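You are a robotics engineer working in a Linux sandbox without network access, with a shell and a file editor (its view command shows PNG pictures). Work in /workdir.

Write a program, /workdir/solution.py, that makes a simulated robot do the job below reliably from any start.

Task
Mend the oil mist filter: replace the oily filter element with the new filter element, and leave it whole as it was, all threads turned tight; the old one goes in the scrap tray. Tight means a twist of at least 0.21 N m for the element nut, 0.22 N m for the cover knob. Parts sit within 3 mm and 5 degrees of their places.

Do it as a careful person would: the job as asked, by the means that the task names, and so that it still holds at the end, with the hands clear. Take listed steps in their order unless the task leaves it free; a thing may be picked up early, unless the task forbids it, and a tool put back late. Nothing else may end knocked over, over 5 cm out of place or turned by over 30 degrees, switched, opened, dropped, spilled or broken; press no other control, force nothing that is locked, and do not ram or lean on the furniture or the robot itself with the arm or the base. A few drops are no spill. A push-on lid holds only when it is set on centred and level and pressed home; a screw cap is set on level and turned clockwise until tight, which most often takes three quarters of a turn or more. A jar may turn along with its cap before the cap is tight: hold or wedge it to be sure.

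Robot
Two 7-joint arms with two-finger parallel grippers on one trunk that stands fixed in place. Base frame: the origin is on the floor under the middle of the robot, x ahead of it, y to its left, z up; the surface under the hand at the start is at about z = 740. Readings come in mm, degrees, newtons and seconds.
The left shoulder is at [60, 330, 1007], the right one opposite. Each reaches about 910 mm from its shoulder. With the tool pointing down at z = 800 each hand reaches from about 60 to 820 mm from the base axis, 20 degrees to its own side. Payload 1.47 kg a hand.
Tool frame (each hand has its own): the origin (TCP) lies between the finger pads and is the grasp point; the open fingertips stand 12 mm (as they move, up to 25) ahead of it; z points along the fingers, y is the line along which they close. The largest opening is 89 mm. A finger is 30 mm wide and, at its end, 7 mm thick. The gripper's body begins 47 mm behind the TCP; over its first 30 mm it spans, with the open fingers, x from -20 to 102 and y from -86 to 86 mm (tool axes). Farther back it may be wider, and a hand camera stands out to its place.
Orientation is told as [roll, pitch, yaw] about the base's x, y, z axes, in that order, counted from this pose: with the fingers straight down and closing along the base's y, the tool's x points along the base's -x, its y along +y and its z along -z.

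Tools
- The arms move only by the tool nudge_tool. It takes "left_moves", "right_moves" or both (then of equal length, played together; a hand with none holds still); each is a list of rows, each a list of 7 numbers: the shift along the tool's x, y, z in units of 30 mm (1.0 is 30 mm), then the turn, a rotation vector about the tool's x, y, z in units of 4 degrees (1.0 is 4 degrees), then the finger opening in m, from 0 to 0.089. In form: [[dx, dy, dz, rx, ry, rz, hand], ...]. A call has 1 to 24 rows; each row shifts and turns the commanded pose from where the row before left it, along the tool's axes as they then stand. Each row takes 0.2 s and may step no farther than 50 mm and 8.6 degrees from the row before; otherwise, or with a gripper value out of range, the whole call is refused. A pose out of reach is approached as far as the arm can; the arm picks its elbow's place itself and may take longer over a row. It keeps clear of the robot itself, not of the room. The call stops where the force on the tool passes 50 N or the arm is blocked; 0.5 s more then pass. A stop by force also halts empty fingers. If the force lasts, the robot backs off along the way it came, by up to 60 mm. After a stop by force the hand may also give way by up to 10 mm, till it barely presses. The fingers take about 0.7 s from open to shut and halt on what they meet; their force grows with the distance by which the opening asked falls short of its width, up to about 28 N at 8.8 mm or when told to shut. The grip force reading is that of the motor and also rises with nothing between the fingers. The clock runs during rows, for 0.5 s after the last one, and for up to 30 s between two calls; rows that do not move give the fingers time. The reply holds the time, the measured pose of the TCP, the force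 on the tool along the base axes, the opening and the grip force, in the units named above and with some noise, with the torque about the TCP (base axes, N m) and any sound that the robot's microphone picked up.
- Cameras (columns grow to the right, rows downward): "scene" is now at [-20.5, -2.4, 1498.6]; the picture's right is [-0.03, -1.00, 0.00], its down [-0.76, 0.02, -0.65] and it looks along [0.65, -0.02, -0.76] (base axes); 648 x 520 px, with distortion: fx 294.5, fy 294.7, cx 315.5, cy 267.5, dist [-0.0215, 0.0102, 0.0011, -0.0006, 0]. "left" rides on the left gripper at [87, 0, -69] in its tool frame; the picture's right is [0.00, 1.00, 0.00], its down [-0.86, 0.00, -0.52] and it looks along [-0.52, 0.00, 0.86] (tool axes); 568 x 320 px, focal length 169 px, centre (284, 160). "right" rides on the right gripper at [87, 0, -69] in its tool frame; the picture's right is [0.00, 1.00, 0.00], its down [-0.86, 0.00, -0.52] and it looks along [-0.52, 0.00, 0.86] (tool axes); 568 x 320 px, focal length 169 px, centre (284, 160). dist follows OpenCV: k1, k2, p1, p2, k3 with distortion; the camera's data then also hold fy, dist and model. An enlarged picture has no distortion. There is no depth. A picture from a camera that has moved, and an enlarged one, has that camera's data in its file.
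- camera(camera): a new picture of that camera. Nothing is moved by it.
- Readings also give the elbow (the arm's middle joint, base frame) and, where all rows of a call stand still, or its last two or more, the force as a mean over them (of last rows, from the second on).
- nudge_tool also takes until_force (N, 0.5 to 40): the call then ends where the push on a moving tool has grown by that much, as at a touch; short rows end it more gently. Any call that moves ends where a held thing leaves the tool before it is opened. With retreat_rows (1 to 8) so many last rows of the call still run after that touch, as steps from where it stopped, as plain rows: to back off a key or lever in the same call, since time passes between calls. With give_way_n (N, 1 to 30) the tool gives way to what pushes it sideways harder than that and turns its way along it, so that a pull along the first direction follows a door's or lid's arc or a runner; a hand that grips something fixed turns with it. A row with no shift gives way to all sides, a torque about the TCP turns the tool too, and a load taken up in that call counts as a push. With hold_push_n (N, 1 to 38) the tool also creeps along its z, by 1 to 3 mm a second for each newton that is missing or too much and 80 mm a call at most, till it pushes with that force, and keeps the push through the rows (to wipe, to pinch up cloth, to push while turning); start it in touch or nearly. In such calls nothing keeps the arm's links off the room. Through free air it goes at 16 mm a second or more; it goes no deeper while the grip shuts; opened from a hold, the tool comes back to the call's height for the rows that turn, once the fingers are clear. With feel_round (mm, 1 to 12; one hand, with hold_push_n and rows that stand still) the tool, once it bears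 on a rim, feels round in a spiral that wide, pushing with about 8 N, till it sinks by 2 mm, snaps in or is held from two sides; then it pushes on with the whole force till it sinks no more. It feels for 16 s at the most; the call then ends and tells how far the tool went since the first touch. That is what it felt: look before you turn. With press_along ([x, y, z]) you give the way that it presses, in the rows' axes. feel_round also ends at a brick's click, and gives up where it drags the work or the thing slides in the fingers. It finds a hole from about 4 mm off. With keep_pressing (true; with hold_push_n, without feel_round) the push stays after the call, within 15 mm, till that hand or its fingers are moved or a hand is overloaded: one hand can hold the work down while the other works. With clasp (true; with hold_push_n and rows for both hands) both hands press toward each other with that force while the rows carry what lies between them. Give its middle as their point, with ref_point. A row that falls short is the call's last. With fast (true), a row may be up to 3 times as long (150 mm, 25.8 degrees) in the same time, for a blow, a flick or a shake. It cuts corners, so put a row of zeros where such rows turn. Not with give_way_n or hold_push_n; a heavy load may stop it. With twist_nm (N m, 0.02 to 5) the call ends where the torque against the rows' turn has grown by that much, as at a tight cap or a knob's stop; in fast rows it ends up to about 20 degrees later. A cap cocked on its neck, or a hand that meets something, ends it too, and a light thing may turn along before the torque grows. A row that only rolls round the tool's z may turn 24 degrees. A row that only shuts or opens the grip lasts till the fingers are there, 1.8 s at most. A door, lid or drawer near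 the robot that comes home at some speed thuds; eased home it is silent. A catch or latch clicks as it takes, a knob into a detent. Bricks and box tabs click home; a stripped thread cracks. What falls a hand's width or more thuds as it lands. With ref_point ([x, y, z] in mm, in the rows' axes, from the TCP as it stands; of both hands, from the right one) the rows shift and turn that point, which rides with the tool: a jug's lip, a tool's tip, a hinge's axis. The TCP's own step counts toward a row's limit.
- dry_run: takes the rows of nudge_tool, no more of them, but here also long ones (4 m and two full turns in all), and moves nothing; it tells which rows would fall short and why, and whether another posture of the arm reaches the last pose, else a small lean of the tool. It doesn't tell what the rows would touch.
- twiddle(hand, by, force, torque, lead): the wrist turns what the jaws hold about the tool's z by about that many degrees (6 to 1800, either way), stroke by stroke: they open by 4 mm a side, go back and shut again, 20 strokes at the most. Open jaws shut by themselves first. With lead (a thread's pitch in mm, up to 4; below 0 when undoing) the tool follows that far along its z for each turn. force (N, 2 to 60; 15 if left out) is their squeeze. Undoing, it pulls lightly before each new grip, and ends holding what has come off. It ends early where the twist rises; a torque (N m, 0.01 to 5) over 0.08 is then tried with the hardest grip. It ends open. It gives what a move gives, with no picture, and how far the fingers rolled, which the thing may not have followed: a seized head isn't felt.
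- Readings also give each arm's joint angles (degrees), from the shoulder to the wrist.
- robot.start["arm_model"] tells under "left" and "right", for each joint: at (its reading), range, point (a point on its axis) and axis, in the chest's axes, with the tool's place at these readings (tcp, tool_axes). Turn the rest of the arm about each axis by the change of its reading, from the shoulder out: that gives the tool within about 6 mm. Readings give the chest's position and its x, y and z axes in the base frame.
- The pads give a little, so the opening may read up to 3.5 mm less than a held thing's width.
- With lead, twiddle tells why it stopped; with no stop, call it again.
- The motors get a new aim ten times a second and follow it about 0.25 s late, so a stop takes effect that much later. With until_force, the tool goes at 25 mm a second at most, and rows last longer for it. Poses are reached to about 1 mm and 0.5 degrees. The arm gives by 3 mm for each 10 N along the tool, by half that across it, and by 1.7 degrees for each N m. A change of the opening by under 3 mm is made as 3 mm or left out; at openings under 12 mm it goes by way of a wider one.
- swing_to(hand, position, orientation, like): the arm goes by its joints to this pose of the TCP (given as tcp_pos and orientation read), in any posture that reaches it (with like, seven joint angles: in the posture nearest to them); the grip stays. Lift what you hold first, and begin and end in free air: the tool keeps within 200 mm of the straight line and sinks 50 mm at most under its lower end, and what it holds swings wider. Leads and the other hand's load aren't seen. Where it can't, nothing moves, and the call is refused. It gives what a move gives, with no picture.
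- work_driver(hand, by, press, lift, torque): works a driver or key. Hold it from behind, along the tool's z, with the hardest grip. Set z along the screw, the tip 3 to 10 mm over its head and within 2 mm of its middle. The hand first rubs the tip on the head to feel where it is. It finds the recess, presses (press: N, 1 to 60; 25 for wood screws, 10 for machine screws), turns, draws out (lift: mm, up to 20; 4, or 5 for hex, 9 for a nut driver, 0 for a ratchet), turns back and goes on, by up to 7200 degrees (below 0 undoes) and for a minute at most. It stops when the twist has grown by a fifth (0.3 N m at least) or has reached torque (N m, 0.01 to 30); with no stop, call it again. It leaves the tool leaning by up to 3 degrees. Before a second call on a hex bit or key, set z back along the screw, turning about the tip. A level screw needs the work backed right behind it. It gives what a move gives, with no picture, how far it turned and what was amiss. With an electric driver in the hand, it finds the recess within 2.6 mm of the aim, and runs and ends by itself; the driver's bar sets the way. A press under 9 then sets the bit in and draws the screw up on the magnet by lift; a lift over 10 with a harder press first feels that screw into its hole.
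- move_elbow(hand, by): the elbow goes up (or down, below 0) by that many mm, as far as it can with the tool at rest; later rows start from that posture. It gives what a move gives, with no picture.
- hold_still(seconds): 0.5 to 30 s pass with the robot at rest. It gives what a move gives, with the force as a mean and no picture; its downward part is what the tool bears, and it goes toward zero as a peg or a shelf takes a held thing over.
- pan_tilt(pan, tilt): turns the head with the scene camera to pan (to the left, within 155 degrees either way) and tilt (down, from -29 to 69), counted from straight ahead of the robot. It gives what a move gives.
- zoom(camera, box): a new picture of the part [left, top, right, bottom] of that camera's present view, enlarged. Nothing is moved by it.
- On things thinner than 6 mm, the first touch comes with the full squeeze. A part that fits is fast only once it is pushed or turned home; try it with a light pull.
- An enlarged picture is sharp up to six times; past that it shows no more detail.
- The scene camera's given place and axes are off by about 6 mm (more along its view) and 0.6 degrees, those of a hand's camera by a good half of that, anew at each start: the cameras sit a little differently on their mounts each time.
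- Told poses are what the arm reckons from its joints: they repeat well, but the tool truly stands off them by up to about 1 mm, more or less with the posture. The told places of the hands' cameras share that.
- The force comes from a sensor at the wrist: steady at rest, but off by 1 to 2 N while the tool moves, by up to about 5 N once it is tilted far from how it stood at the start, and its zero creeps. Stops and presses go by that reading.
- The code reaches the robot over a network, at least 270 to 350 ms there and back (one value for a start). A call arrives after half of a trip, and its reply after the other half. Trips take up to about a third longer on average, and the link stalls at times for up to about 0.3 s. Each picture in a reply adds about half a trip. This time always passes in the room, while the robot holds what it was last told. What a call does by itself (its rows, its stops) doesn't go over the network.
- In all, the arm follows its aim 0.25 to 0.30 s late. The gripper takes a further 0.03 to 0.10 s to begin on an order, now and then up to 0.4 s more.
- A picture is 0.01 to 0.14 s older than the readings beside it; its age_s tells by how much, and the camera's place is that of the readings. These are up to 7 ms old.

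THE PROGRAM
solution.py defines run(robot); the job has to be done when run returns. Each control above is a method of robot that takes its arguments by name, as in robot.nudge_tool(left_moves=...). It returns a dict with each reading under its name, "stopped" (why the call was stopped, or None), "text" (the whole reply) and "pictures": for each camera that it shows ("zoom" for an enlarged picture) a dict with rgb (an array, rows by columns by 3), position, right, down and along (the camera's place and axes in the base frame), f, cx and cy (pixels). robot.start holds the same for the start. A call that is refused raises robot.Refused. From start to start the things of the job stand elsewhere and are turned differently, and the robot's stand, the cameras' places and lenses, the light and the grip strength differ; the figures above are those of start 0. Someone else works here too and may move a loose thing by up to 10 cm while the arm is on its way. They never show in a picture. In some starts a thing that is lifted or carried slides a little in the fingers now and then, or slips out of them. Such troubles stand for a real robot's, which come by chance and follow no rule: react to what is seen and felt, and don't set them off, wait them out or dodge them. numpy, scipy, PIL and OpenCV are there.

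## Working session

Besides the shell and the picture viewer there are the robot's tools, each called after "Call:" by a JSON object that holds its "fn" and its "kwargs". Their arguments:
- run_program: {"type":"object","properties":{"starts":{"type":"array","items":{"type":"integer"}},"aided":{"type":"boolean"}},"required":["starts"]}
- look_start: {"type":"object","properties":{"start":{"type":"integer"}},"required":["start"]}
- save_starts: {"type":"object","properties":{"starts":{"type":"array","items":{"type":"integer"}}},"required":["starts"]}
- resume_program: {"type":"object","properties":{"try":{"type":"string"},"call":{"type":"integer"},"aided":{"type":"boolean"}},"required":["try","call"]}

Start 0 reads:
clock: 0.0
left_tcp_pos: [331.6, 208.3, 1185.4]
left_orientation: [0.0, 0.0, 0.0]
left_wrist_force: [0.0, 0.0, 0.0]
left_torque: [0.0, 0.0, 0.0]
left_opening: 88.8
left_grasp_force: 0.1
left_joint angles: [68.7, -35.1, -25.9, 107.3, -15.0, 104.6, -136.9]
left_elbow: [33.9, 459.1, 1274.0]
right_tcp_pos: [377.3, -103.6, 1110.5]
right_orientation: [-0.1, 0.0, 0.1]
right_wrist_force: [0.0, 0.0, 0.0]
right_torque: [0.0, 0.0, 0.0]
right_opening: 88.8
right_grasp_force: 0.0
right_joint angles: [49.4, -16.9, -11.4, 110.3, -3.4, 86.4, -141.4]
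right_elbow: [44.9, -364.0, 1302.1]
chest position: [0.2, 0.0, 1006.9]
chest axes: [[1.0, 0.0, 0.0], [0.0, 1.0, 0.0], [0.0, 0.0, 1.0]]
head pan, tilt: [-1.7, 49.3]
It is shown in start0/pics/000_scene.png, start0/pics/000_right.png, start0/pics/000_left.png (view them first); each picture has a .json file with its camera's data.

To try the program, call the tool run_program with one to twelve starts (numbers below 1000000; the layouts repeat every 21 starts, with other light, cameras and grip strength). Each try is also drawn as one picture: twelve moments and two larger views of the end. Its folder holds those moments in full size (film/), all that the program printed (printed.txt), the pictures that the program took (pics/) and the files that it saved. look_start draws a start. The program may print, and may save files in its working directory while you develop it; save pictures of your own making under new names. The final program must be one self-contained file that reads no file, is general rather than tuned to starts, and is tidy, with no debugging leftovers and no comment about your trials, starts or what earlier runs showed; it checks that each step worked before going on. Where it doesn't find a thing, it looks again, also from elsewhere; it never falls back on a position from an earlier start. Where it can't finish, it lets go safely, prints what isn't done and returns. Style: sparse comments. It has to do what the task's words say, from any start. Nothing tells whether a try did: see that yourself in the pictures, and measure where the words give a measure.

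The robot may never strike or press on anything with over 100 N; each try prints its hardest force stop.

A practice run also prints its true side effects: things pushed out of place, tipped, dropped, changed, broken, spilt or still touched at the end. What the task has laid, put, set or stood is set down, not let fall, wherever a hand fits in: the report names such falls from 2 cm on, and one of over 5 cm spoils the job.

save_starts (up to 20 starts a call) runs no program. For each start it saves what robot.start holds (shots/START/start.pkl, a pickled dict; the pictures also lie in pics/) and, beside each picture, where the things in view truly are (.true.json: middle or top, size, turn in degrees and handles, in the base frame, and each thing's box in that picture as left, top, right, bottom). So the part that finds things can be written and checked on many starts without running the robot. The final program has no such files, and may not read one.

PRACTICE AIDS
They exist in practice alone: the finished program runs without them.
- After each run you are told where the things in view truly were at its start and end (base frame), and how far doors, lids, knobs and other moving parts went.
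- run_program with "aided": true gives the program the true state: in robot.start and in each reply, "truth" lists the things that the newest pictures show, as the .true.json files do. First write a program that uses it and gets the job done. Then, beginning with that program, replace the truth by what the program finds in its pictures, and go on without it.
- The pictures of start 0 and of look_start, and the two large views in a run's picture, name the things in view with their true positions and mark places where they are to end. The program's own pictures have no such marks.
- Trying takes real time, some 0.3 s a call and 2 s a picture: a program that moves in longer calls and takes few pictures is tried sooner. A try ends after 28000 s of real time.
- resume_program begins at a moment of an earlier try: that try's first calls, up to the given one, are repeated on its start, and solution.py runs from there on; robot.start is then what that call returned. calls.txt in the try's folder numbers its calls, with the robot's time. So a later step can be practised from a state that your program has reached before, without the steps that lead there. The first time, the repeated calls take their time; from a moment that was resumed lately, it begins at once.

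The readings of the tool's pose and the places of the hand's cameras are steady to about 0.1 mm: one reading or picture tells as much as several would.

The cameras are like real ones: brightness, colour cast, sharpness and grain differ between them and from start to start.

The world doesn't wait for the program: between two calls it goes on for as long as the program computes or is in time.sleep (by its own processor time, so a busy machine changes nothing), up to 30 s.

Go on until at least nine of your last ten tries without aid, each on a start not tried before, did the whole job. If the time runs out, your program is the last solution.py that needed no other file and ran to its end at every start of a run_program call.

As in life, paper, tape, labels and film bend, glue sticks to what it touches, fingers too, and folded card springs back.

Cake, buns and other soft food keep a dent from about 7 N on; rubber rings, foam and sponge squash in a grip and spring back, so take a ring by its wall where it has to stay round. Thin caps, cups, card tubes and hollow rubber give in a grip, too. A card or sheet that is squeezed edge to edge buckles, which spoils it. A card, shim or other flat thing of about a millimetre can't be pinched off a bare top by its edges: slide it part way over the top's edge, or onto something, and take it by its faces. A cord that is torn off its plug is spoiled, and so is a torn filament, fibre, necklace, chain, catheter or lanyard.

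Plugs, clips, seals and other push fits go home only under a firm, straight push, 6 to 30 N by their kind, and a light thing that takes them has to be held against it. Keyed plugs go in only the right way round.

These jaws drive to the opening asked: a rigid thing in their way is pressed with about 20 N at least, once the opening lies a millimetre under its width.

```bash
cd /workdir; ls -laR . | head -50; cat start0/pics/*.json
```

```text
.:
total 16
drwxr-xr-x  4 agent agent 4096 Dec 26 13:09 .
drwxr-xr-x 22 root  root  4096 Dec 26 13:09 ..
drwxr-xr-x  2 agent agent 4096 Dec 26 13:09 pics
drwxr-xr-x  3 agent agent 4096 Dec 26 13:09 start0

./pics:
total 8
drwxr-xr-x 2 agent agent 4096 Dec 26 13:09 .
drwxr-xr-x 4 agent agent 4096 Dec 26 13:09 ..

./start0:
total 12
drwxr-xr-x 3 agent agent 4096 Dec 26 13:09 .
drwxr-xr-x 4 agent agent 4096 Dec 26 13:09 ..
drwxr-xr-x 2 agent agent 4096 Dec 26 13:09 pics

./start0/pics:
total 852
drwxr-xr-x 2 agent agent   4096 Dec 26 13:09 .
drwxr-xr-x 3 agent agent   4096 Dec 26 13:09 ..
-rw-r--r-- 1 agent agent    190 Jan  1  1970 000_left.json
-rw-r--r-- 1 agent agent 206753 Jan  1  1970 000_left.png
-rw-r--r-- 1 agent agent    191 Jan  1  1970 000_right.json
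-rw-r--r-- 1 agent agent 261936 Jan  1  1970 000_right.png
-rw-r--r-- 1 agent agent    274 Jan  1  1970 000_scene.json
-rw-r--r-- 1 agent agent 380249 Jan  1  1970 000_scene.png
{"position": [244.6, 207.8, 1254.4], "right": [0.001, 1.0, 0.0009], "down": [0.856, -0.0013, 0.5171], "along": [0.5171, 0.0003, -0.856], "f": 168.7, "cx": 284.0, "cy": 160.0, "age_s": 0.019}{"position": [290.6, -104.1, 1180.5], "right": [-0.001, 1.0, -0.0], "down": [0.8558, 0.0009, 0.5173], "along": [0.5173, 0.0005, -0.8558], "f": 168.7, "cx": 284.0, "cy": 160.0, "age_s": 0.051}{"position": [-20.5, -2.4, 1498.6], "right": [-0.0301, -0.9995, 0.0], "down": [-0.7579, 0.0228, -0.6519], "along": [0.6516, -0.0196, -0.7583], "f": 294.5, "cx": 315.5, "cy": 267.5, "fy": 294.7, "dist": [-0.0215, 0.0102, 0.0011, -0.0006, 0], "model": "radial", "age_s": 0.04}
```

View /workdir/start0/pics/000_scene.png

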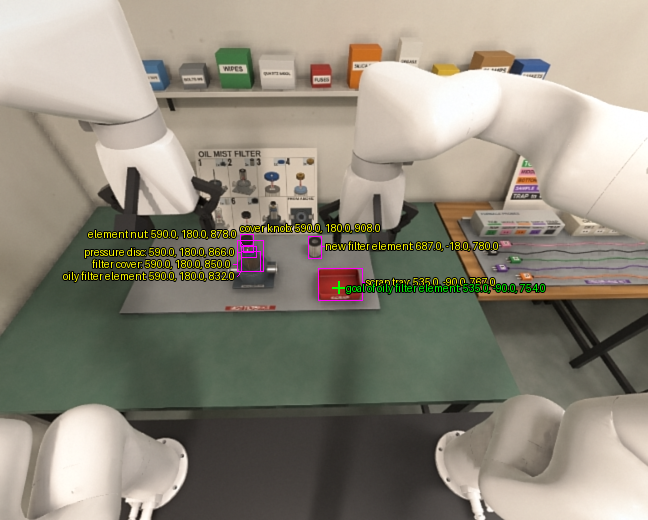

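View /workdir/start0/pics/000_right.png

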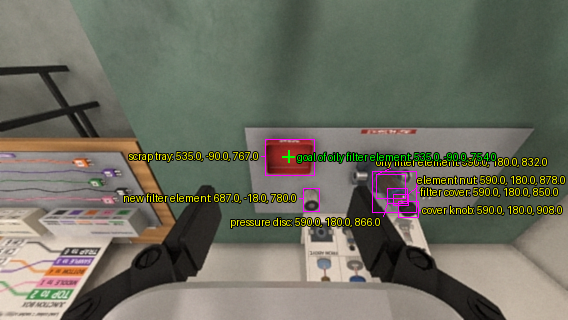

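View /workdir/start0/pics/000_left.png

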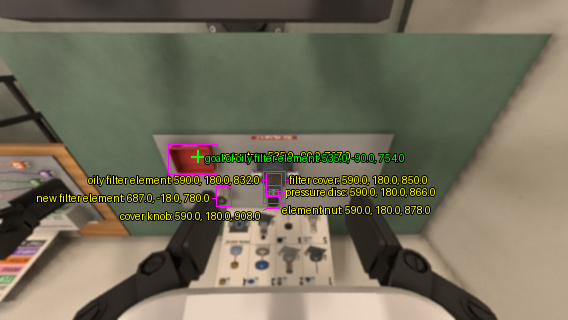

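Call:
{"fn": "save_starts", "kwargs": {"starts": [0,1,2,3,4,5,6,7,8,9,10,11,12,13,14,15,16,17,18,19]}}

```text
shots/0: start.pkl, pics/000_scene.true.json, pics/000_right.true.json, pics/000_left.true.json
shots/1: start.pkl, pics/000_scene.true.json, pics/000_right.true.json, pics/000_left.true.json
shots/2: start.pkl, pics/000_scene.true.json, pics/000_right.true.json, pics/000_left.true.json
shots/3: start.pkl, pics/000_scene.true.json, pics/000_right.true.json, pics/000_left.true.json
shots/4: start.pkl, pics/000_scene.true.json, pics/000_right.true.json, pics/000_left.true.json
shots/5: start.pkl, pics/000_scene.true.json, pics/000_right.true.json, pics/000_left.true.json
shots/6: start.pkl, pics/000_scene.true.json, pics/000_right.true.json, pics/000_left.true.json
shots/7: start.pkl, pics/000_scene.true.json, pics/000_right.true.json, pics/000_left.true.json
shots/8: start.pkl, pics/000_scene.true.json, pics/000_right.true.json, pics/000_left.true.json
shots/9: start.pkl, pics/000_scene.true.json, pics/000_right.true.json, pics/000_left.true.json
shots/10: start.pkl, pics/000_scene.true.json, pics/000_right.true.json, pics/000_left.true.json
shots/11: start.pkl, pics/000_scene.true.json, pics/000_right.true.json, pics/000_left.true.json
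shots/12: start.pkl, pics/000_scene.true.json, pics/000_right.true.json, pics/000_left.true.json
shots/13: start.pkl, pics/000_scene.true.json, pics/000_right.true.json, pics/000_left.true.json
shots/14: start.pkl, pics/000_scene.true.json, pics/000_right.true.json, pics/000_left.true.json
shots/15: start.pkl, pics/000_scene.true.json, pics/000_right.true.json, pics/000_left.true.json
shots/16: start.pkl, pics/000_scene.true.json, pics/000_right.true.json, pics/000_left.true.json
shots/17: start.pkl, pics/000_scene.true.json, pics/000_right.true.json, pics/000_left.true.json
shots/18: start.pkl, pics/000_scene.true.json, pics/000_right.true.json, pics/000_left.true.json
shots/19: start.pkl, pics/000_scene.true.json, pics/000_right.true.json, pics/000_left.true.json
```

```bash
cd /workdir; nproc; free -g; python3 -V; python3 -c "import cv2, scipy, numpy; print(cv2.__version__, scipy.__version__, numpy.__version__)"; pip list 2>/dev/null | head -50
```

```text
2
               total        used        free      shared  buff/cache   available
Mem:               3           0           3           0           0           3
Swap:              0           0           0
Python 3.13.15
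4.12.0 1.16.1 2.3.5
```

```bash
cd /workdir; ls -R shots/0; cat shots/0/pics/000_scene.true.json; python3 -c "
import pickle
s=pickle.load(open('shots/0/start.pkl','rb'))
for k,v in s.items():
    if k=='pictures':
        for c,p in v.items():
            print(c,{a:(b if a!='rgb' else b.shape) for a,b in p.items()})
    else: print(k,repr(v))
"
```

```text
shots/0:
pics
start.pkl

shots/0/pics:
000_left.json
000_left.png
000_left.true.json
000_right.json
000_right.png
000_right.true.json
000_scene.json
000_scene.png
000_scene.true.json
{"time_s": 0.0, "things": [{"name": "new filter element", "centre": [687.0, -18.0, 780.0], "size": [46.0, 46.0, 60.0], "yaw": 30.0, "tilt": 0, "foot_top_z": [750.0, 810.0], "box": [308, 236, 321, 258]}, {"name": "pressure disc", "centre": [590.0, 180.0, 866.0], "size": [44.0, 44.0, 8.0], "yaw": -90.0, "tilt": 0, "foot_top_z": [862.0, 870.0], "box": [241, 246, 256, 257]}, {"name": "filter cover", "centre": [590.0, 180.0, 850.0], "size": [68.0, 68.0, 96.0], "yaw": -90.0, "tilt": 0, "foot_top_z": [802.0, 898.0], "box": [237, 240, 263, 271]}, {"name": "element nut", "centre": [590.0, 180.0, 878.0], "size": [28.0, 28.0, 16.0], "yaw": -90.0, "tilt": 0, "foot_top_z": [870.0, 886.0], "box": [243, 245, 253, 252]}, {"name": "cover knob", "centre": [590.0, 180.0, 908.0], "size": [36.0, 36.0, 21.0], "yaw": -90.0, "tilt": 0, "foot_top_z": [898.0, 919.0], "box": [240, 234, 253, 246]}, {"name": "oily filter element", "centre": [590.0, 180.0, 832.0], "size": [46.0, 46.0, 60.0], "yaw": -90.0, "tilt": 0, "foot_top_z": [802.0, 862.0], "box": [243, 250, 260, 271]}, {"name": "scrap", "top": [535.0, -90.0, 754.0], "size": [124.0, 94.0], "yaw": -90.0}, {"name": "scrap tray", "centre": [535.0, -90.0, 767.0], "size": [130.0, 100.0, 35.0], "yaw": -90.0, "tilt":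 0, "foot_top_z": [750.0, 785.0], "box": [318, 268, 362, 300]}]}stopped None
text 'clock: 0.0\nleft_tcp_pos: [331.6, 208.3, 1185.4]\nleft_orientation: [0.0, 0.0, 0.0]\nleft_wrist_force: [0.0, 0.0, 0.0]\nleft_torque: [0.0, 0.0, 0.0]\nleft_opening: 88.8\nleft_grasp_force: 0.1\nleft_joint angles: [68.7, -35.1, -25.9, 107.3, -15.0, 104.6, -136.9]\nleft_elbow: [33.9, 459.1, 1274.0]\nright_tcp_pos: [377.3, -103.6, 1110.5]\nright_orientation: [-0.1, 0.0, 0.1]\nright_wrist_force: [0.0, 0.0, 0.0]\nright_torque: [0.0, 0.0, 0.0]\nright_opening: 88.8\nright_grasp_force: 0.0\nright_joint angles: [49.4, -16.9, -11.4, 110.3, -3.4, 86.4, -141.4]\nright_elbow: [44.9, -364.0, 1302.1]\nchest position: [0.2, 0.0, 1006.9]\nchest axes: [[1.0, 0.0, 0.0], [0.0, 1.0, 0.0], [0.0, 0.0, 1.0]]\nhead pan, tilt: [-1.7, 49.3]'
clock 0.0
left_tcp_pos [331.6, 208.3, 1185.4]
left_orientation [0.0, 0.0, 0.0]
left_wrist_force [0.0, 0.0, 0.0]
left_torque [0.0, 0.0, 0.0]
left_opening 88.8
left_grasp_force 0.1
left_joint angles [68.7, -35.1, -25.9, 107.3, -15.0, 104.6, -136.9]
left_elbow [33.9, 459.1, 1274.0]
right_tcp_pos [377.3, -103.6, 1110.5]
right_orientation [-0.1, 0.0, 0.1]
right_wrist_force [0.0, 0.0, 0.0]
right_torque [0.0, 0.0, 0.0]
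right_opening 88.8
right_grasp_force 0.0
right_joint angles [49.4, -16.9, -11.4, 110.3, -3.4, 86.4, -141.4]
right_elbow [44.9, -364.0, 1302.1]
chest position [0.2, 0.0, 1006.9]
chest axes [[1.0, 0.0, 0.0], [0.0, 1.0, 0.0], [0.0, 0.0, 1.0]]
head pan, tilt [-1.7, 49.3]
scene {'position': array([ -20.5,   -2.4, 1498.6]), 'right': array([-0.0301, -0.9995,  0.    ]), 'down': array([-0.7579,  0.0228, -0.6519]), 'along': array([ 0.6516, -0.0196, -0.7583]), 'f': 294.5, 'cx': 315.5, 'cy': 267.5, 'fy': 294.7, 'dist': array([-0.0215,  0.0102,  0.0011, -0.0006,  0.    ]), 'model': 'radial', 'age_s': 0.04, 'rgb': (520, 648, 3)}
right {'position': array([ 290.6, -104.1, 1180.5]), 'right': array([-0.001,  1.   , -0.   ]), 'down': array([0.8558, 0.0009, 0.5173]), 'along': array([ 5.173e-01,  5.000e-04, -8.558e-01]), 'f': 168.7, 'cx': 284.0, 'cy': 160.0, 'age_s': 0.051, 'rgb': (320, 568, 3)}
left {'position': array([ 244.6,  207.8, 1254.4]), 'right': array([1.e-03, 1.e+00, 9.e-04]), 'down': array([ 0.856 , -0.0013,  0.5171]), 'along': array([ 5.171e-01,  3.000e-04, -8.560e-01]), 'f': 168.7, 'cx': 284.0, 'cy': 160.0, 'age_s': 0.019, 'rgb': (320, 568, 3)}
arm_model {'left': {'at': [68.71, -35.13, -25.93, 107.27, -15.05, 104.56, -136.87], 'range': [[-175.0, 175.0], [-116.0, 118.0], [-175.0, 175.0], [-3.0, 181.0], [-175.0, 175.0], [-95.0, 178.0], [-175.0, 175.0]], 'point': [[60.0, 330.0, 0.0], [60.0, 330.0, 0.0], [-1.2, 487.1, 239.6], [34.2, 459.4, 266.8], [276.1, 260.3, 425.3], [276.1, 260.3, 425.3], [331.5, 208.3, 328.3]], 'axis': [[0.0, 0.0, -1.0], [0.9317, 0.3631, 0.0], [0.2089, -0.5361, -0.8179], [0.7081, 0.6598, -0.2516], [-0.7061, 0.662, -0.2514], [0.684, 0.7295, -0.0003], [0.0003, 0.0002, 1.0]], 'slides': [False, False, False, False, False, False, False], 'tcp': [331.5, 208.3, 178.5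], 'tool_axes': [[-1.0, 0.0004, 0.0003], [0.0004, 1.0, -0.0002], [-0.0003, -0.0002, -1.0]]}, 'right': {'at': [49.43, -16.9, -11.44, 110.28, -3.35, 86.35, -141.39], 'range': [[-175.0, 175.0], [-116.0, 118.0], [-175.0, 175.0], [-3.0, 181.0], [-175.0, 175.0], [-95.0, 178.0], [-175.0, 175.0]], 'point': [[60.0, -330.0, 0.0], [60.0, -330.0, 0.0], [4.6, -394.7, 280.4], [44.5, -364.1, 295.3], [318.0, -150.8, 350.5], [318.0, -150.8, 350.5], [377.3, -103.4, 253.4]], 'axis': [[0.0, 0.0, 1.0], [-0.7596, 0.6504, 0.0], [-0.189, -0.2208, 0.9568], [-0.6211, 0.7816, 0.0577], [0.779, 0.6237, -0.0644], [-0.625, 0.7806, -0.0007], [-0.0002, -0.001, -1.0]], 'slides': [False, False, False, False, False, False, False], 'tcp': [377.3, -103.6, 103.6], 'tool_axes': [[-1.0, -0.0012, 0.0002], [-0.0012, 1.0, -0.001], [-0.0002, -0.001, -1.0]]}}
```

```bash
cd /workdir; python3 -c "
import json
for i in range(20):
    t=json.load(open(f'shots/{i}/pics/000_scene.true.json'))
    print(i, json.dumps(t)[:100] if i<0 else '')
    L = t if isinstance(t,list) else t.get('things',t)
    for o in (L if isinstance(L,list) else L.items()):
        print('   ',o)
" | cut -c1-220 | head -120
```

```text
0 
    {'name': 'new filter element', 'centre': [687.0, -18.0, 780.0], 'size': [46.0, 46.0, 60.0], 'yaw': 30.0, 'tilt': 0, 'foot_top_z': [750.0, 810.0], 'box': [308, 236, 321, 258]}
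    {'name': 'pressure disc', 'centre': [590.0, 180.0, 866.0], 'size': [44.0, 44.0, 8.0], 'yaw': -90.0, 'tilt': 0, 'foot_top_z': [862.0, 870.0], 'box': [241, 246, 256, 257]}
    {'name': 'filter cover', 'centre': [590.0, 180.0, 850.0], 'size': [68.0, 68.0, 96.0], 'yaw': -90.0, 'tilt': 0, 'foot_top_z': [802.0, 898.0], 'box': [237, 240, 263, 271]}
    {'name': 'element nut', 'centre': [590.0, 180.0, 878.0], 'size': [28.0, 28.0, 16.0], 'yaw': -90.0, 'tilt': 0, 'foot_top_z': [870.0, 886.0], 'box': [243, 245, 253, 252]}
    {'name': 'cover knob', 'centre': [590.0, 180.0, 908.0], 'size': [36.0, 36.0, 21.0], 'yaw': -90.0, 'tilt': 0, 'foot_top_z': [898.0, 919.0], 'box': [240, 234, 253, 246]}
    {'name': 'oily filter element', 'centre': [590.0, 180.0, 832.0], 'size': [46.0, 46.0, 60.0], 'yaw': -90.0, 'tilt': 0, 'foot_top_z': [802.0, 862.0], 'box': [243, 250, 260, 271]}
    {'name': 'scrap', 'top': [535.0, -90.0, 754.0], 'size': [124.0, 94.0], 'yaw': -90.0}
    {'name': 'scrap tray', 'centre': [535.0, -90.0, 767.0], 'size': [130.0, 100.0, 35.0], 'yaw': -90.0, 'tilt': 0, 'foot_top_z': [750.0, 785.0], 'box': [318, 268, 362, 300]}
1 
    {'name': 'new filter element', 'centre': [732.0, 23.0, 780.0], 'size': [46.0, 46.0, 60.0], 'yaw': -171.0, 'tilt': 0, 'foot_top_z': [750.0, 810.0], 'box': [323, 226, 337, 248]}
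    {'name': 'pressure disc', 'centre': [590.0, 180.0, 866.0], 'size': [44.0, 44.0, 8.0], 'yaw': -90.0, 'tilt': 0, 'foot_top_z': [862.0, 870.0], 'box': [266, 241, 282, 253]}
    {'name': 'filter cover', 'centre': [590.0, 180.0, 850.0], 'size': [68.0, 68.0, 96.0], 'yaw': -90.0, 'tilt': 0, 'foot_top_z': [802.0, 898.0], 'box': [262, 235, 286, 269]}
    {'name': 'element nut', 'centre': [590.0, 180.0, 878.0], 'size': [28.0, 28.0, 16.0], 'yaw': -90.0, 'tilt': 0, 'foot_top_z': [870.0, 886.0], 'box': [268, 240, 278, 248]}
    {'name': 'cover knob', 'centre': [590.0, 180.0, 908.0], 'size': [36.0, 36.0, 21.0], 'yaw': -90.0, 'tilt': 0, 'foot_top_z': [898.0, 919.0], 'box': [265, 229, 278, 242]}
    {'name': 'oily filter element', 'centre': [590.0, 180.0, 832.0], 'size': [46.0, 46.0, 60.0], 'yaw': -90.0, 'tilt': 0, 'foot_top_z': [802.0, 862.0], 'box': [266, 248, 283, 268]}
    {'name': 'scrap', 'top': [535.0, -90.0, 754.0], 'size': [124.0, 94.0], 'yaw': -90.0}
    {'name': 'scrap tray', 'centre': [535.0, -90.0, 767.0], 'size': [130.0, 100.0, 35.0], 'yaw': -90.0, 'tilt': 0, 'foot_top_z': [750.0, 785.0], 'box': [342, 271, 389, 307]}
2 
    {'name': 'new filter element', 'centre': [765.0, -29.0, 780.0], 'size': [46.0, 46.0, 60.0], 'yaw': 76.0, 'tilt': 0, 'foot_top_z': [750.0, 810.0], 'box': [321, 240, 332, 257]}
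    {'name': 'pressure disc', 'centre': [640.0, 130.0, 866.0], 'size': [44.0, 44.0, 8.0], 'yaw': -90.0, 'tilt': 0, 'foot_top_z': [862.0, 870.0], 'box': [277, 250, 289, 258]}
    {'name': 'filter cover', 'centre': [640.0, 130.0, 850.0], 'size': [68.0, 68.0, 96.0], 'yaw': -90.0, 'tilt': 0, 'foot_top_z': [802.0, 898.0], 'box': [274, 243, 294, 272]}
    {'name': 'element nut', 'centre': [640.0, 130.0, 878.0], 'size': [28.0, 28.0, 16.0], 'yaw': -90.0, 'tilt': 0, 'foot_top_z': [870.0, 886.0], 'box': [278, 248, 287, 255]}
    {'name': 'cover knob', 'centre': [640.0, 130.0, 908.0], 'size': [36.0, 36.0, 21.0], 'yaw': -90.0, 'tilt': 0, 'foot_top_z': [898.0, 919.0], 'box': [277, 240, 288, 250]}
    {'name': 'oily filter element', 'centre': [640.0, 130.0, 832.0], 'size': [46.0, 46.0, 60.0], 'yaw': -90.0, 'tilt': 0, 'foot_top_z': [802.0, 862.0], 'box': [277, 254, 291, 270]}
    {'name': 'scrap', 'top': [585.0, -140.0, 754.0], 'size': [124.0, 94.0], 'yaw': -90.0}
3 
    {'name': 'new filter element', 'centre': [731.0, -13.0, 780.0], 'size': [46.0, 46.0, 60.0], 'yaw': 150.0, 'tilt': 0, 'foot_top_z': [750.0, 810.0], 'box': [332, 232, 347, 254]}
    {'name': 'pressure disc', 'centre': [590.0, 180.0, 866.0], 'size': [44.0, 44.0, 8.0], 'yaw': -90.0, 'tilt': 0, 'foot_top_z': [862.0, 870.0], 'box': [263, 247, 279, 258]}
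    {'name': 'filter cover', 'centre': [590.0, 180.0, 850.0], 'size': [68.0, 68.0, 96.0], 'yaw': -90.0, 'tilt': 0, 'foot_top_z': [802.0, 898.0], 'box': [261, 239, 285, 273]}
    {'name': 'element nut', 'centre': [590.0, 180.0, 878.0], 'size': [28.0, 28.0, 16.0], 'yaw': -90.0, 'tilt': 0, 'foot_top_z': [870.0, 886.0], 'box': [266, 246, 276, 254]}
    {'name': 'cover knob', 'centre': [590.0, 180.0, 908.0], 'size': [36.0, 36.0, 21.0], 'yaw': -90.0, 'tilt': 0, 'foot_top_z': [898.0, 919.0], 'box': [263, 235, 277, 247]}
    {'name': 'oily filter element', 'centre': [590.0, 180.0, 832.0], 'size': [46.0, 46.0, 60.0], 'yaw': -90.0, 'tilt': 0, 'foot_top_z': [802.0, 862.0], 'box': [263, 254, 282, 273]}
    {'name': 'scrap', 'top': [535.0, -90.0, 754.0], 'size': [124.0, 94.0], 'yaw': -90.0}
    {'name': 'scrap tray', 'centre': [535.0, -90.0, 767.0], 'size': [130.0, 100.0, 35.0], 'yaw': -90.0, 'tilt': 0, 'foot_top_z': [750.0, 785.0], 'box': [341, 276, 388, 312]}
    {'name': 'mist filter housing', 'centre': [590.0, 180.0, 828.0], 'size': [152.0, 110.0, 157.0], 'yaw': -90.0, 'tilt': 0, 'foot_top_z': [750.0, 907.0], 'box': [248, 247, 300, 293]}
4 
    {'name': 'new filter element', 'centre': [808.0, -9.0, 780.0], 'size': [46.0, 46.0, 60.0], 'yaw': 155.0, 'tilt': 0, 'foot_top_z': [750.0, 810.0], 'box': [293, 235, 305, 257]}
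    {'name': 'pressure disc', 'centre': [690.0, 130.0, 866.0], 'size': [44.0, 44.0, 8.0], 'yaw': -90.0, 'tilt': 0, 'foot_top_z': [862.0, 870.0], 'box': [251, 248, 263, 257]}
    {'name': 'filter cover', 'centre': [690.0, 130.0, 850.0], 'size': [68.0, 68.0, 96.0], 'yaw': -90.0, 'tilt': 0, 'foot_top_z': [802.0, 898.0], 'box': [245, 240, 268, 272]}
    {'name': 'element nut', 'centre': [690.0, 130.0, 878.0], 'size': [28.0, 28.0, 16.0], 'yaw': -90.0, 'tilt': 0, 'foot_top_z': [870.0, 886.0], 'box': [251, 246, 260, 253]}
    {'name': 'cover knob', 'centre': [690.0, 130.0, 908.0], 'size': [36.0, 36.0, 21.0], 'yaw': -90.0, 'tilt': 0, 'foot_top_z': [898.0, 919.0], 'box': [247, 236, 260, 247]}
    {'name': 'oily filter element', 'centre': [690.0, 130.0, 832.0], 'size': [46.0, 46.0, 60.0], 'yaw': -90.0, 'tilt': 0, 'foot_top_z': [802.0, 862.0], 'box': [250, 253, 266, 271]}
    {'name': 'scrap', 'top': [635.0, -140.0, 754.0], 'size': [124.0, 94.0], 'yaw': -90.0}
    {'name': 'scrap tray', 'centre': [635.0, -140.0, 767.0], 'size': [130.0, 100.0, 35.0], 'yaw': -90.0, 'tilt': 0, 'foot_top_z': [750.0, 785.0], 'box': [320, 267, 363, 296]}
5 
    {'name': 'new filter element', 'centre': [691.0, 147.0, 780.0], 'size': [46.0, 46.0, 60.0], 'yaw': -95.0, 'tilt': 0, 'foot_top_z': [750.0, 810.0], 'box': [335, 180, 352, 205]}
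    {'name': 'pressure disc', 'centre': [590.0, 180.0, 866.0], 'size': [44.0, 44.0, 8.0], 'yaw': -90.0, 'tilt': 0, 'foot_top_z': [862.0, 870.0], 'box': [315, 187, 332, 199]}
    {'name': 'filter cover', 'centre': [590.0, 180.0, 850.0], 'size': [68.0, 68.0, 96.0], 'yaw': -90.0, 'tilt': 0, 'foot_top_z': [802.0, 898.0], 'box': [311, 178, 336, 218]}
    {'name': 'element nut', 'centre': [590.0, 180.0, 878.0], 'size': [28.0, 28.0, 16.0], 'yaw': -90.0, 'tilt': 0, 'foot_top_z': [870.0, 886.0], 'box': [319, 186, 330, 194]}
    {'name': 'cover knob', 'centre': [590.0, 180.0, 908.0], 'size': [36.0, 36.0, 21.0], 'yaw': -90.0, 'tilt': 0, 'foot_top_z': [898.0, 919.0], 'box': [317, 172, 331, 187]}
    {'name': 'oily filter element', 'centre': [590.0, 180.0, 832.0], 'size': [46.0, 46.0, 60.0], 'yaw': -90.0, 'tilt': 0, 'foot_top_z': [802.0, 862.0], 'box': [315, 195, 332, 215]}
    {'name': 'scrap', 'top': [535.0, -90.0, 754.0], 'size': [124.0, 94.0], 'yaw': -90.0}
    {'name': 'scrap tray', 'centre': [535.0, -90.0, 767.0], 'size': [130.0, 100.0, 35.0], 'yaw': -90.0, 'tilt': 0, 'foot_top_z': [750.0, 785.0], 'box': [388, 231, 443, 277]}
    {'name': 'mist filter housing', 'centre': [590.0, 180.0, 828.0], 'size': [152.0, 110.0, 157.0], 'yaw': -90.0, 'tilt': 0, 'foot_top_z': [750.0, 907.0], 'box': [296, 187, 351, 240]}
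6 
    {'name': 'new filter element', 'centre': [679.0, 34.0, 780.0], 'size': [46.0, 46.0, 60.0], 'yaw': -26.0, 'tilt': 0, 'foot_top_z': [750.0, 810.0], 'box': [325, 237, 340, 260]}
    {'name': 'pressure disc', 'centre': [590.0, 180.0, 866.0], 'size': [44.0, 44.0, 8.0], 'yaw': -90.0, 'tilt': 0, 'foot_top_z': [862.0, 870.0], 'box': [272, 240, 288, 251]}
    {'name': 'filter cover', 'centre': [590.0, 180.0, 850.0], 'size': [68.0, 68.0, 96.0], 'yaw': -90.0, 'tilt': 0, 'foot_top_z': [802.0, 898.0], 'box': [269, 234, 294, 268]}
    {'name': 'element nut', 'centre': [590.0, 180.0, 878.0], 'size': [28.0, 28.0, 16.0], 'yaw': -90.0, 'tilt': 0, 'foot_top_z': [870.0, 886.0], 'box': [275, 238, 285, 246]}
    {'name': 'cover knob', 'centre': [590.0, 180.0, 908.0], 'size': [36.0, 36.0, 21.0], 'yaw': -90.0, 'tilt': 0, 'foot_top_z': [898.0, 919.0], 'box': [272, 227, 286, 240]}
    {'name': 'oily filter element', 'centre': [590.0, 180.0, 832.0], 'size': [46.0, 46.0, 60.0], 'yaw': -90.0, 'tilt': 0, 'foot_top_z': [802.0, 862.0], 'box': [272, 244, 289, 265]}
    {'name': 'scrap', 'top': [535.0, -90.0, 754.0], 'size': [124.0, 94.0], 'yaw': -90.0}
    {'name': 'scrap tray', 'centre': [535.0, -90.0, 767.0], 'size': [130.0, 100.0, 35.0], 'yaw': -90.0, 'tilt': 0, 'foot_top_z': [750.0, 785.0], 'box': [346, 273, 394, 310]}
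7 
    {'name': 'new filter element', 'centre': [729.0, -124.0, 780.0], 'size': [46.0, 46.0, 60.0], 'yaw': 20.0, 'tilt': 0, 'foot_top_z': [750.0, 810.0], 'box': [360, 222, 377, 246]}
    {'name': 'pressure disc', 'centre': [590.0, 80.0, 866.0], 'size': [44.0, 44.0, 8.0], 'yaw': -90.0, 'tilt': 0, 'foot_top_z': [862.0, 870.0], 'box': [292, 239, 308, 251]}
    {'name': 'filter cover', 'centre': [590.0, 80.0, 850.0], 'size': [68.0, 68.0, 96.0], 'yaw': -90.0, 'tilt': 0, 'foot_top_z': [802.0, 898.0], 'box': [288, 231, 312, 268]}
    {'name': 'element nut', 'centre': [590.0, 80.0, 878.0], 'size': [28.0, 28.0, 16.0], 'yaw': -90.0, 'tilt': 0, 'foot_top_z': [870.0, 886.0], 'box': [294, 238, 305, 246]}
    {'name': 'cover knob', 'centre': [590.0, 80.0, 908.0], 'size': [36.0, 36.0, 21.0], 'yaw': -90.0, 'tilt': 0, 'foot_top_z': [898.0, 919.0], 'box': [292, 225, 305, 239]}
    {'name': 'oily filter element', 'centre': [590.0, 80.0, 832.0], 'size': [46.0, 46.0, 60.0], 'yaw': -90.0, 'tilt': 0, 'foot_top_z': [802.0, 862.0], 'box': [291, 245, 309, 266]}
    {'name': 'scrap', 'top': [539.0, -106.0, 754.0], 'size': [124.0, 94.0], 'yaw': -73.0}
    {'name': 'scrap tray', 'centre': [539.0, -106.0, 767.0], 'size': [130.0, 100.0, 35.0], 'yaw': -73.0, 'tilt': 0, 'foot_top_z': [750.0, 785.0], 'box': [339, 263, 393, 305]}
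    {'name': 'mist filter housing', 'centre': [590.0, 80.0, 828.0], 'size': [152.0, 110.0, 157.0], 'yaw': -90.0, 'tilt': 0, 'foot_top_z': [750.0, 907.0], 'box': [274, 239, 327, 286]}
8 
    {'name': 'new filter element', 'centre': [815.0, -27.0, 780.0], 'size': [46.0, 46.0, 60.0], 'yaw': 41.0, 'tilt': 0, 'foot_top_z': [750.0, 810.0], 'box': [335, 230, 350, 253]}
    {'name': 'pressure disc', 'centre': [690.0, 180.0, 866.0], 'size': [44.0, 44.0, 8.0], 'yaw': -90.0, 'tilt': 0, 'foot_top_z': [862.0, 870.0], 'box': [263, 240, 279, 251]}
    {'name': 'filter cover', 'centre': [690.0, 180.0, 850.0], 'size': [68.0, 68.0, 96.0], 'yaw': -90.0, 'tilt': 0, 'foot_top_z': [802.0, 898.0], 'box': [260, 233, 283, 268]}
    {'name': 'element nut', 'centre': [690.0, 180.0, 878.0], 'size': [28.0, 28.0, 16.0], 'yaw': -90.0, 'tilt': 0, 'foot_top_z': [870.0, 886.0], 'box': [266, 239, 276, 246]}
    {'name': 'cover knob', 'centre': [690.0, 180.0, 908.0], 'size': [36.0, 36.0, 21.0], 'yaw': -90.0, 'tilt': 0, 'foot_top_z': [898.0, 919.0], 'box': [262, 227, 276, 240]}
    {'name': 'oily filter element', 'centre': [690.0, 180.0, 832.0], 'size': [46.0, 46.0, 60.0], 'yaw': -90.0, 'tilt': 0, 'foot_top_z': [802.0, 862.0], 'box': [263, 246, 281, 267]}
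    {'name': 'scrap', 'top': [646.0, 16.0, 754.0], 'size': [124.0, 94.0], 'yaw': 25.0}
    {'name': 'mist filter housing', 'centre': [690.0, 180.0, 828.0], 'size': [152.0, 110.0, 157.0], 'yaw': -90.0, 'tilt': 0, 'foot_top_z': [750.0, 907.0], 'box': [248, 240, 299, 287]}
9 
    {'name': 'new filter element', 'centre': [725.0, -49.0, 780.0], 'size': [46.0, 46.0, 60.0], 'yaw': 8.0, 'tilt': 0, 'foot_top_z': [750.0, 810.0], 'box': [293, 230, 307, 254]}
    {'name': 'pressure disc', 'centre': [590.0, 80.0, 866.0], 'size': [44.0, 44.0, 8.0], 'yaw': -90.0, 'tilt': 0, 'foot_top_z': [862.0, 870.0], 'box': [248, 252, 265, 265]}
    {'name': 'filter cover', 'centre': [590.0, 80.0, 850.0], 'size': [68.0, 68.0, 96.0], 'yaw': -90.0, 'tilt': 0, 'foot_top_z': [802.0, 898.0], 'box': [244, 244, 272, 281]}
    {'name': 'element nut', 'centre': [590.0, 80.0, 878.0], 'size': [28.0, 28.0, 16.0], 'yaw': -90.0, 'tilt': 0, 'foot_top_z': [870.0, 886.0], 'box': [251, 251, 261, 260]}
    {'name': 'cover knob', 'centre': [590.0, 80.0, 908.0], 'size': [36.0, 36.0, 21.0], 'yaw': -90.0, 'tilt': 0, 'foot_top_z': [898.0, 919.0], 'box': [247, 240, 262, 253]}
    {'name': 'oily filter element', 'centre': [590.0, 80.0, 832.0], 'size': [46.0, 46.0, 60.0], 'yaw': -90.0, 'tilt': 0, 'foot_top_z': [802.0, 862.0], 'box': [249, 259, 267, 279]}
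    {'name': 'scrap', 'top': [544.0, -102.0, 754.0], 'size': [124.0, 94.0], 'yaw': -176.0}
    {'name': 'mist filter housing', 'centre': [590.0, 80.0, 828.0], 'size': [152.0, 110.0, 157.0], 'yaw': -90.0, 'tilt': 0, 'foot_top_z': [750.0, 907.0], 'box': [233, 253, 287, 300]}
    {'name': 'scrap tray', 'centre': [544.0, -102.0, 767.0], 'size': [130.0, 100.0, 35.0], 'yaw': -176.0, 'tilt': 0, 'foot_top_z': [750.0, 785.0], 'box': [304, 265, 346, 311]}
    {'name': 'mist filter kit board', 'centre': [620.0, 80.0, 749.0], 'size': [780.0, 330.0, 19.0], 'yaw': -90.0, 'tilt': 0, 'foot_top_z': [740.0, 759.0], 'box': [115, 232, 401, 341]}
10 
    {'name': 'new filter element', 'centre': [691.0, -56.0, 780.0], 'size': [46.0, 46.0, 60.0], 'yaw': -114.0, 'tilt': 0, 'foot_top_z': [750.0, 810.0], 'box': [321, 262, 335, 284]}
    {'name': 'pressure disc', 'centre': [690.0, 80.0, 866.0], 'size': [44.0, 44.0, 8.0], 'yaw': -90.0, 'tilt': 0, 'foot_top_z': [862.0, 870.0], 'box': [278, 250, 293, 260]}
    {'name': 'filter cover', 'centre': [690.0, 80.0, 850.0], 'size': [68.0, 68.0, 96.0], 'yaw': -90.0, 'tilt': 0, 'foot_top_z': [802.0, 898.0], 'box': [276, 244, 297, 275]}
    {'name': 'element nut', 'centre': [690.0, 80.0, 878.0], 'size': [28.0, 28.0, 16.0], 'yaw': -90.0, 'tilt': 0, 'foot_top_z': [870.0, 886.0], 'box': [281, 248, 290, 255]}
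    {'name': 'cover knob', 'centre': [690.0, 80.0, 908.0], 'size': [36.0, 36.0, 21.0], 'yaw': -90.0, 'tilt': 0, 'foot_top_z': [898.0, 919.0], 'box': [278, 238, 290, 249]}
    {'name': 'oily filter element', 'centre': [690.0, 80.0, 832.0], 'size': [46.0, 46.0, 60.0], 'yaw': -90.0, 'tilt': 0, 'foot_top_z': [802.0, 862.0], 'box': [278, 256, 294, 273]}
    {'name': 'scrap', 'top': [635.0, -190.0, 754.0], 'size': [124.0, 94.0], 'yaw': -90.0}
11 
    {'name': 'new filter element', 'centre': [777.0, -41.0, 780.0], 'size': [46.0, 46.0, 60.0], 'yaw': 18.0, 'tilt': 0, 'foot_top_z': [750.0, 810.0], 'box': [337, 235, 352, 257]}
    {'name': 'pressure disc', 'centre': [640.0, 130.0, 866.0], 'size': [44.0, 44.0, 8.0], 'yaw': -90.0, 'tilt': 0, 'foot_top_z': [862.0, 870.0], 'box': [279, 249, 294, 259]}
    {'name': 'filter cover', 'centre': [640.0, 130.0, 850.0], 'size': [68.0, 68.0, 96.0], 'yaw': -90.0, 'tilt': 0, 'foot_top_z': [802.0, 898.0], 'box': [276, 240, 299, 276]}
    {'name': 'element nut', 'centre': [640.0, 130.0, 878.0], 'size': [28.0, 28.0, 16.0], 'yaw': -90.0, 'tilt': 0, 'foot_top_z': [870.0, 886.0], 'box': [282, 246, 292, 254]}
    {'name': 'cover knob', 'centre': [640.0, 130.0, 908.0], 'size': [36.0, 36.0, 21.0], 'yaw': -90.0, 'tilt': 0, 'foot_top_z': [898.0, 919.0], 'box': [279, 235, 293, 248]}
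    {'name': 'oily filter element', 'centre': [640.0, 130.0, 832.0], 'size': [46.0, 46.0, 60.0], 'yaw': -90.0, 'tilt': 0, 'foot_top_z': [802.0, 862.0], 'box': [279, 253, 295, 274]}
    {'name': 'scrap', 'top': [585.0, -140.0, 754.0], 'size': [124.0, 94.0], 'yaw': -90.0}
    {'name': 'scrap tray', 'centre': [585.0, -140.0, 767.0], 'size': [130.0, 100.0, 35.0], 'yaw': -90.0, 'tilt': 0, 'foot_top_z': [750.0, 785.0], 'box': [355, 278, 402, 312]}
12 
    {'name': 'new filter element', 'centre': [776.0, -28.0, 780.0], 'size': [46.0, 46.0, 60.0], 'yaw': 13.0, 'tilt': 0, 'foot_top_z': [750.0, 810.0], 'box': [289, 226, 303, 247]}
    {'name': 'pressure disc', 'centre': [640.0, 130.0, 866.0], 'size': [44.0, 44.0, 8.0], 'yaw': -90.0, 'tilt': 0, 'foot_top_z': [862.0, 870.0], 'box': [238, 245, 253, 256]}
    {'name': 'filter cover', 'centre': [640.0, 130.0, 850.0], 'size': [68.0, 68.0, 96.0], 'yaw': -90.0, 'tilt': 0, 'foot_top_z': [802.0, 898.0], 'box': [235, 236, 260, 272]}
    {'name': 'element nut', 'centre': [640.0, 130.0, 878.0], 'size': [28.0, 28.0, 16.0], 'yaw': -90.0, 'tilt': 0, 'foot_top_z': [870.0, 886.0], 'box': [240, 243, 250, 251]}
    {'name': 'cover knob', 'centre': [640.0, 130.0, 908.0], 'size': [36.0, 36.0, 21.0], 'yaw': -90.0, 'tilt': 0, 'foot_top_z': [898.0, 919.0], 'box': [237, 233, 250, 245]}
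    {'name': 'oily filter element', 'centre': [640.0, 130.0, 832.0], 'size': [46.0, 46.0, 60.0], 'yaw': -90.0, 'tilt': 0, 'foot_top_z': [802.0, 862.0], 'box': [239, 251, 256, 269]}
    {'name': 'scrap', 'top': [585.0, -140.0, 754.0], 'size': [124.0, 94.0], 'yaw': -90.0}
13 
```

```bash
cd /workdir; cat > tab.py <<'E'
import json,pickle,glob,os
import numpy as np
for i in sorted(int(os.path.basename(d)) for d in glob.glob('shots/*')):
    D={}
    for c in ('scene','left','right'):
        for o in json.load(open(f'shots/{i}/pics/000_{c}.true.json'))['things']: D[o['name']]=o
    s=pickle.load(open(f'shots/{i}/start.pkl','rb'))
    g=lambda n:(D[n].get('centre') or D[n].get('top'))[:2]+[D[n]['yaw']] if n in D else None
    print(i,'H',g('filter cover'),'N',g('new filter element'),'T',g('scrap'),'B',g('mist filter kit board'),s['left_tcp_pos'],s['right_tcp_pos'],s['head pan, tilt'],s['chest position'], [n for n in D if n not in ('new filter element','pressure disc','filter cover','element nut','cover knob','oily filter element','scrap','scrap tray','mist filter housing','mist filter kit board')])
E
python3 tab.py
python3 -c "
import cv2,numpy as np
ims=[cv2.imread(f'shots/{i}/pics/000_scene.png') for i in range(20)]
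for k in range(2):
    rows=[np.hstack(ims[k*9+r*3:k*9+r*3+3]) for r in range(3)]
    cv2.imwrite(f'pics/m{k}.png',np.vstack(rows))
"
```

```text
0 H [590.0, 180.0, -90.0] N [687.0, -18.0, 30.0] T [535.0, -90.0, -90.0] B None [331.6, 208.3, 1185.4] [377.3, -103.6, 1110.5] [-1.7, 49.3] [0.2, 0.0, 1006.9] []
1 H [590.0, 180.0, -90.0] N [732.0, 23.0, -171.0] T [535.0, -90.0, -90.0] B None [323.5, 220.9, 1166.0] [376.6, -107.4, 1137.4] [5.0, 49.2] [-0.1, -0.1, 1006.9] []
2 H [640.0, 130.0, -90.0] N [765.0, -29.0, 76.0] T [585.0, -140.0, -90.0] B None [343.3, 613.0, 1098.6] [362.7, -147.6, 1184.9] [1.5, 47.0] [0.0, -0.0, 1007.0] []
3 H [590.0, 180.0, -90.0] N [731.0, -13.0, 150.0] T [535.0, -90.0, -90.0] B None [349.5, 176.7, 1145.1] [372.2, -120.2, 1150.0] [4.0, 48.6] [-0.0, -0.0, 1007.0] []
4 H [690.0, 130.0, -90.0] N [808.0, -9.0, 155.0] T [635.0, -140.0, -90.0] B None [358.3, 157.9, 1097.6] [372.6, -121.7, 1106.4] [-4.5, 45.9] [-0.0, -0.0, 1007.0] []
5 H [590.0, 180.0, -90.0] N [691.0, 147.0, -95.0] T [535.0, -90.0, -90.0] B None [309.4, 240.0, 1198.4] [388.1, -49.7, 1103.1] [15.7, 56.7] [-0.0, 0.0, 1007.0] []
6 H [590.0, 180.0, -90.0] N [679.0, 34.0, -26.0] T [535.0, -90.0, -90.0] B None [345.0, 185.4, 1188.2] [383.8, -75.9, 1168.8] [7.3, 49.2] [-0.1, -0.0, 1006.9] []
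7 H [590.0, 80.0, -90.0] N [729.0, -124.0, 20.0] T [539.0, -106.0, -73.0] B None [367.9, 134.0, 1161.6] [366.5, -138.0, 1144.1] [2.9, 50.0] [-0.0, -0.0, 1007.0] []
8 H [690.0, 180.0, -90.0] N [815.0, -27.0, 41.0] T [646.0, 16.0, 25.0] B None [401.4, 230.1, 1100.2] [384.8, -72.5, 1201.0] [3.7, 45.0] [-0.0, 0.0, 1006.9] []
9 H [590.0, 80.0, -90.0] N [725.0, -49.0, 8.0] T [544.0, -102.0, -176.0] B [620.0, 80.0, -90.0] [417.1, 201.1, 1102.9] [350.0, -176.5, 1098.2] [-6.9, 49.1] [0.1, 0.0, 1007.0] []
10 H [690.0, 80.0, -90.0] N [691.0, -56.0, -114.0] T [635.0, -190.0, -90.0] B None [362.6, 149.0, 1112.4] [338.4, -197.5, 1182.7] [-0.4, 45.1] [-0.1, -0.1, 1007.1] []
11 H [640.0, 130.0, -90.0] N [777.0, -41.0, 18.0] T [585.0, -140.0, -90.0] B None [356.9, 160.1, 1139.3] [361.4, -148.9, 1125.8] [3.9, 46.1] [0.1, -0.1, 1007.1] []
12 H [640.0, 130.0, -90.0] N [776.0, -28.0, 13.0] T [585.0, -140.0, -90.0] B None [367.1, 137.8, 1179.4] [358.7, -155.9, 1184.9] [-6.4, 48.1] [0.1, -0.0, 1007.0] []
13 H [690.0, 180.0, -90.0] N [845.0, 8.0, 107.0] T [635.0, -90.0, -90.0] B None [387.1, 253.6, 1123.4] [376.8, -108.0, 1102.8] [7.6, 35.6] [-0.1, 0.0, 1007.2] []
14 H [640.0, 130.0, -90.0] N [662.0, 0.0, 12.0] T [585.0, -140.0, -90.0] B None [356.9, 161.5, 1135.6] [377.2, -105.0, 1099.3] [-2.7, 47.2] [-0.0, 0.2, 1006.9] []
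15 H [640.0, 130.0, -90.0] N [728.0, -3.0, 134.0] T [585.0, -140.0, -90.0] B None [354.8, 166.4, 1165.3] [376.0, -108.7, 1127.3] [0.9, 46.8] [-0.1, 0.0, 1007.0] []
16 H [690.0, 180.0, -90.0] N [790.0, 14.0, 146.0] T [635.0, -90.0, -90.0] B None [381.9, 260.8, 1132.0] [369.7, -129.7, 1177.3] [0.3, 45.0] [0.1, 0.1, 1007.1] []
17 H [690.0, 130.0, -90.0] N [817.0, -60.0, -133.0] T [635.0, -46.0, -118.0] B None [357.2, 160.0, 1143.0] [369.6, -128.9, 1175.3] [5.8, 44.9] [0.2, -0.0, 1006.9] []
18 H [690.0, 230.0, -90.0] N [808.0, 174.0, -155.0] T [635.0, -40.0, -90.0] B None [411.6, 319.9, 1112.1] [385.7, -67.2, 1155.5] [8.3, 42.7] [-0.1, -0.0, 1006.8] []
19 H [640.0, 130.0, -90.0] N [749.0, -76.0, -84.0] T [585.0, -140.0, -90.0] B None [346.8, 182.3, 1194.3] [362.7, -147.3, 1139.0] [0.3, 46.4] [0.1, 0.2, 1006.9] []
```

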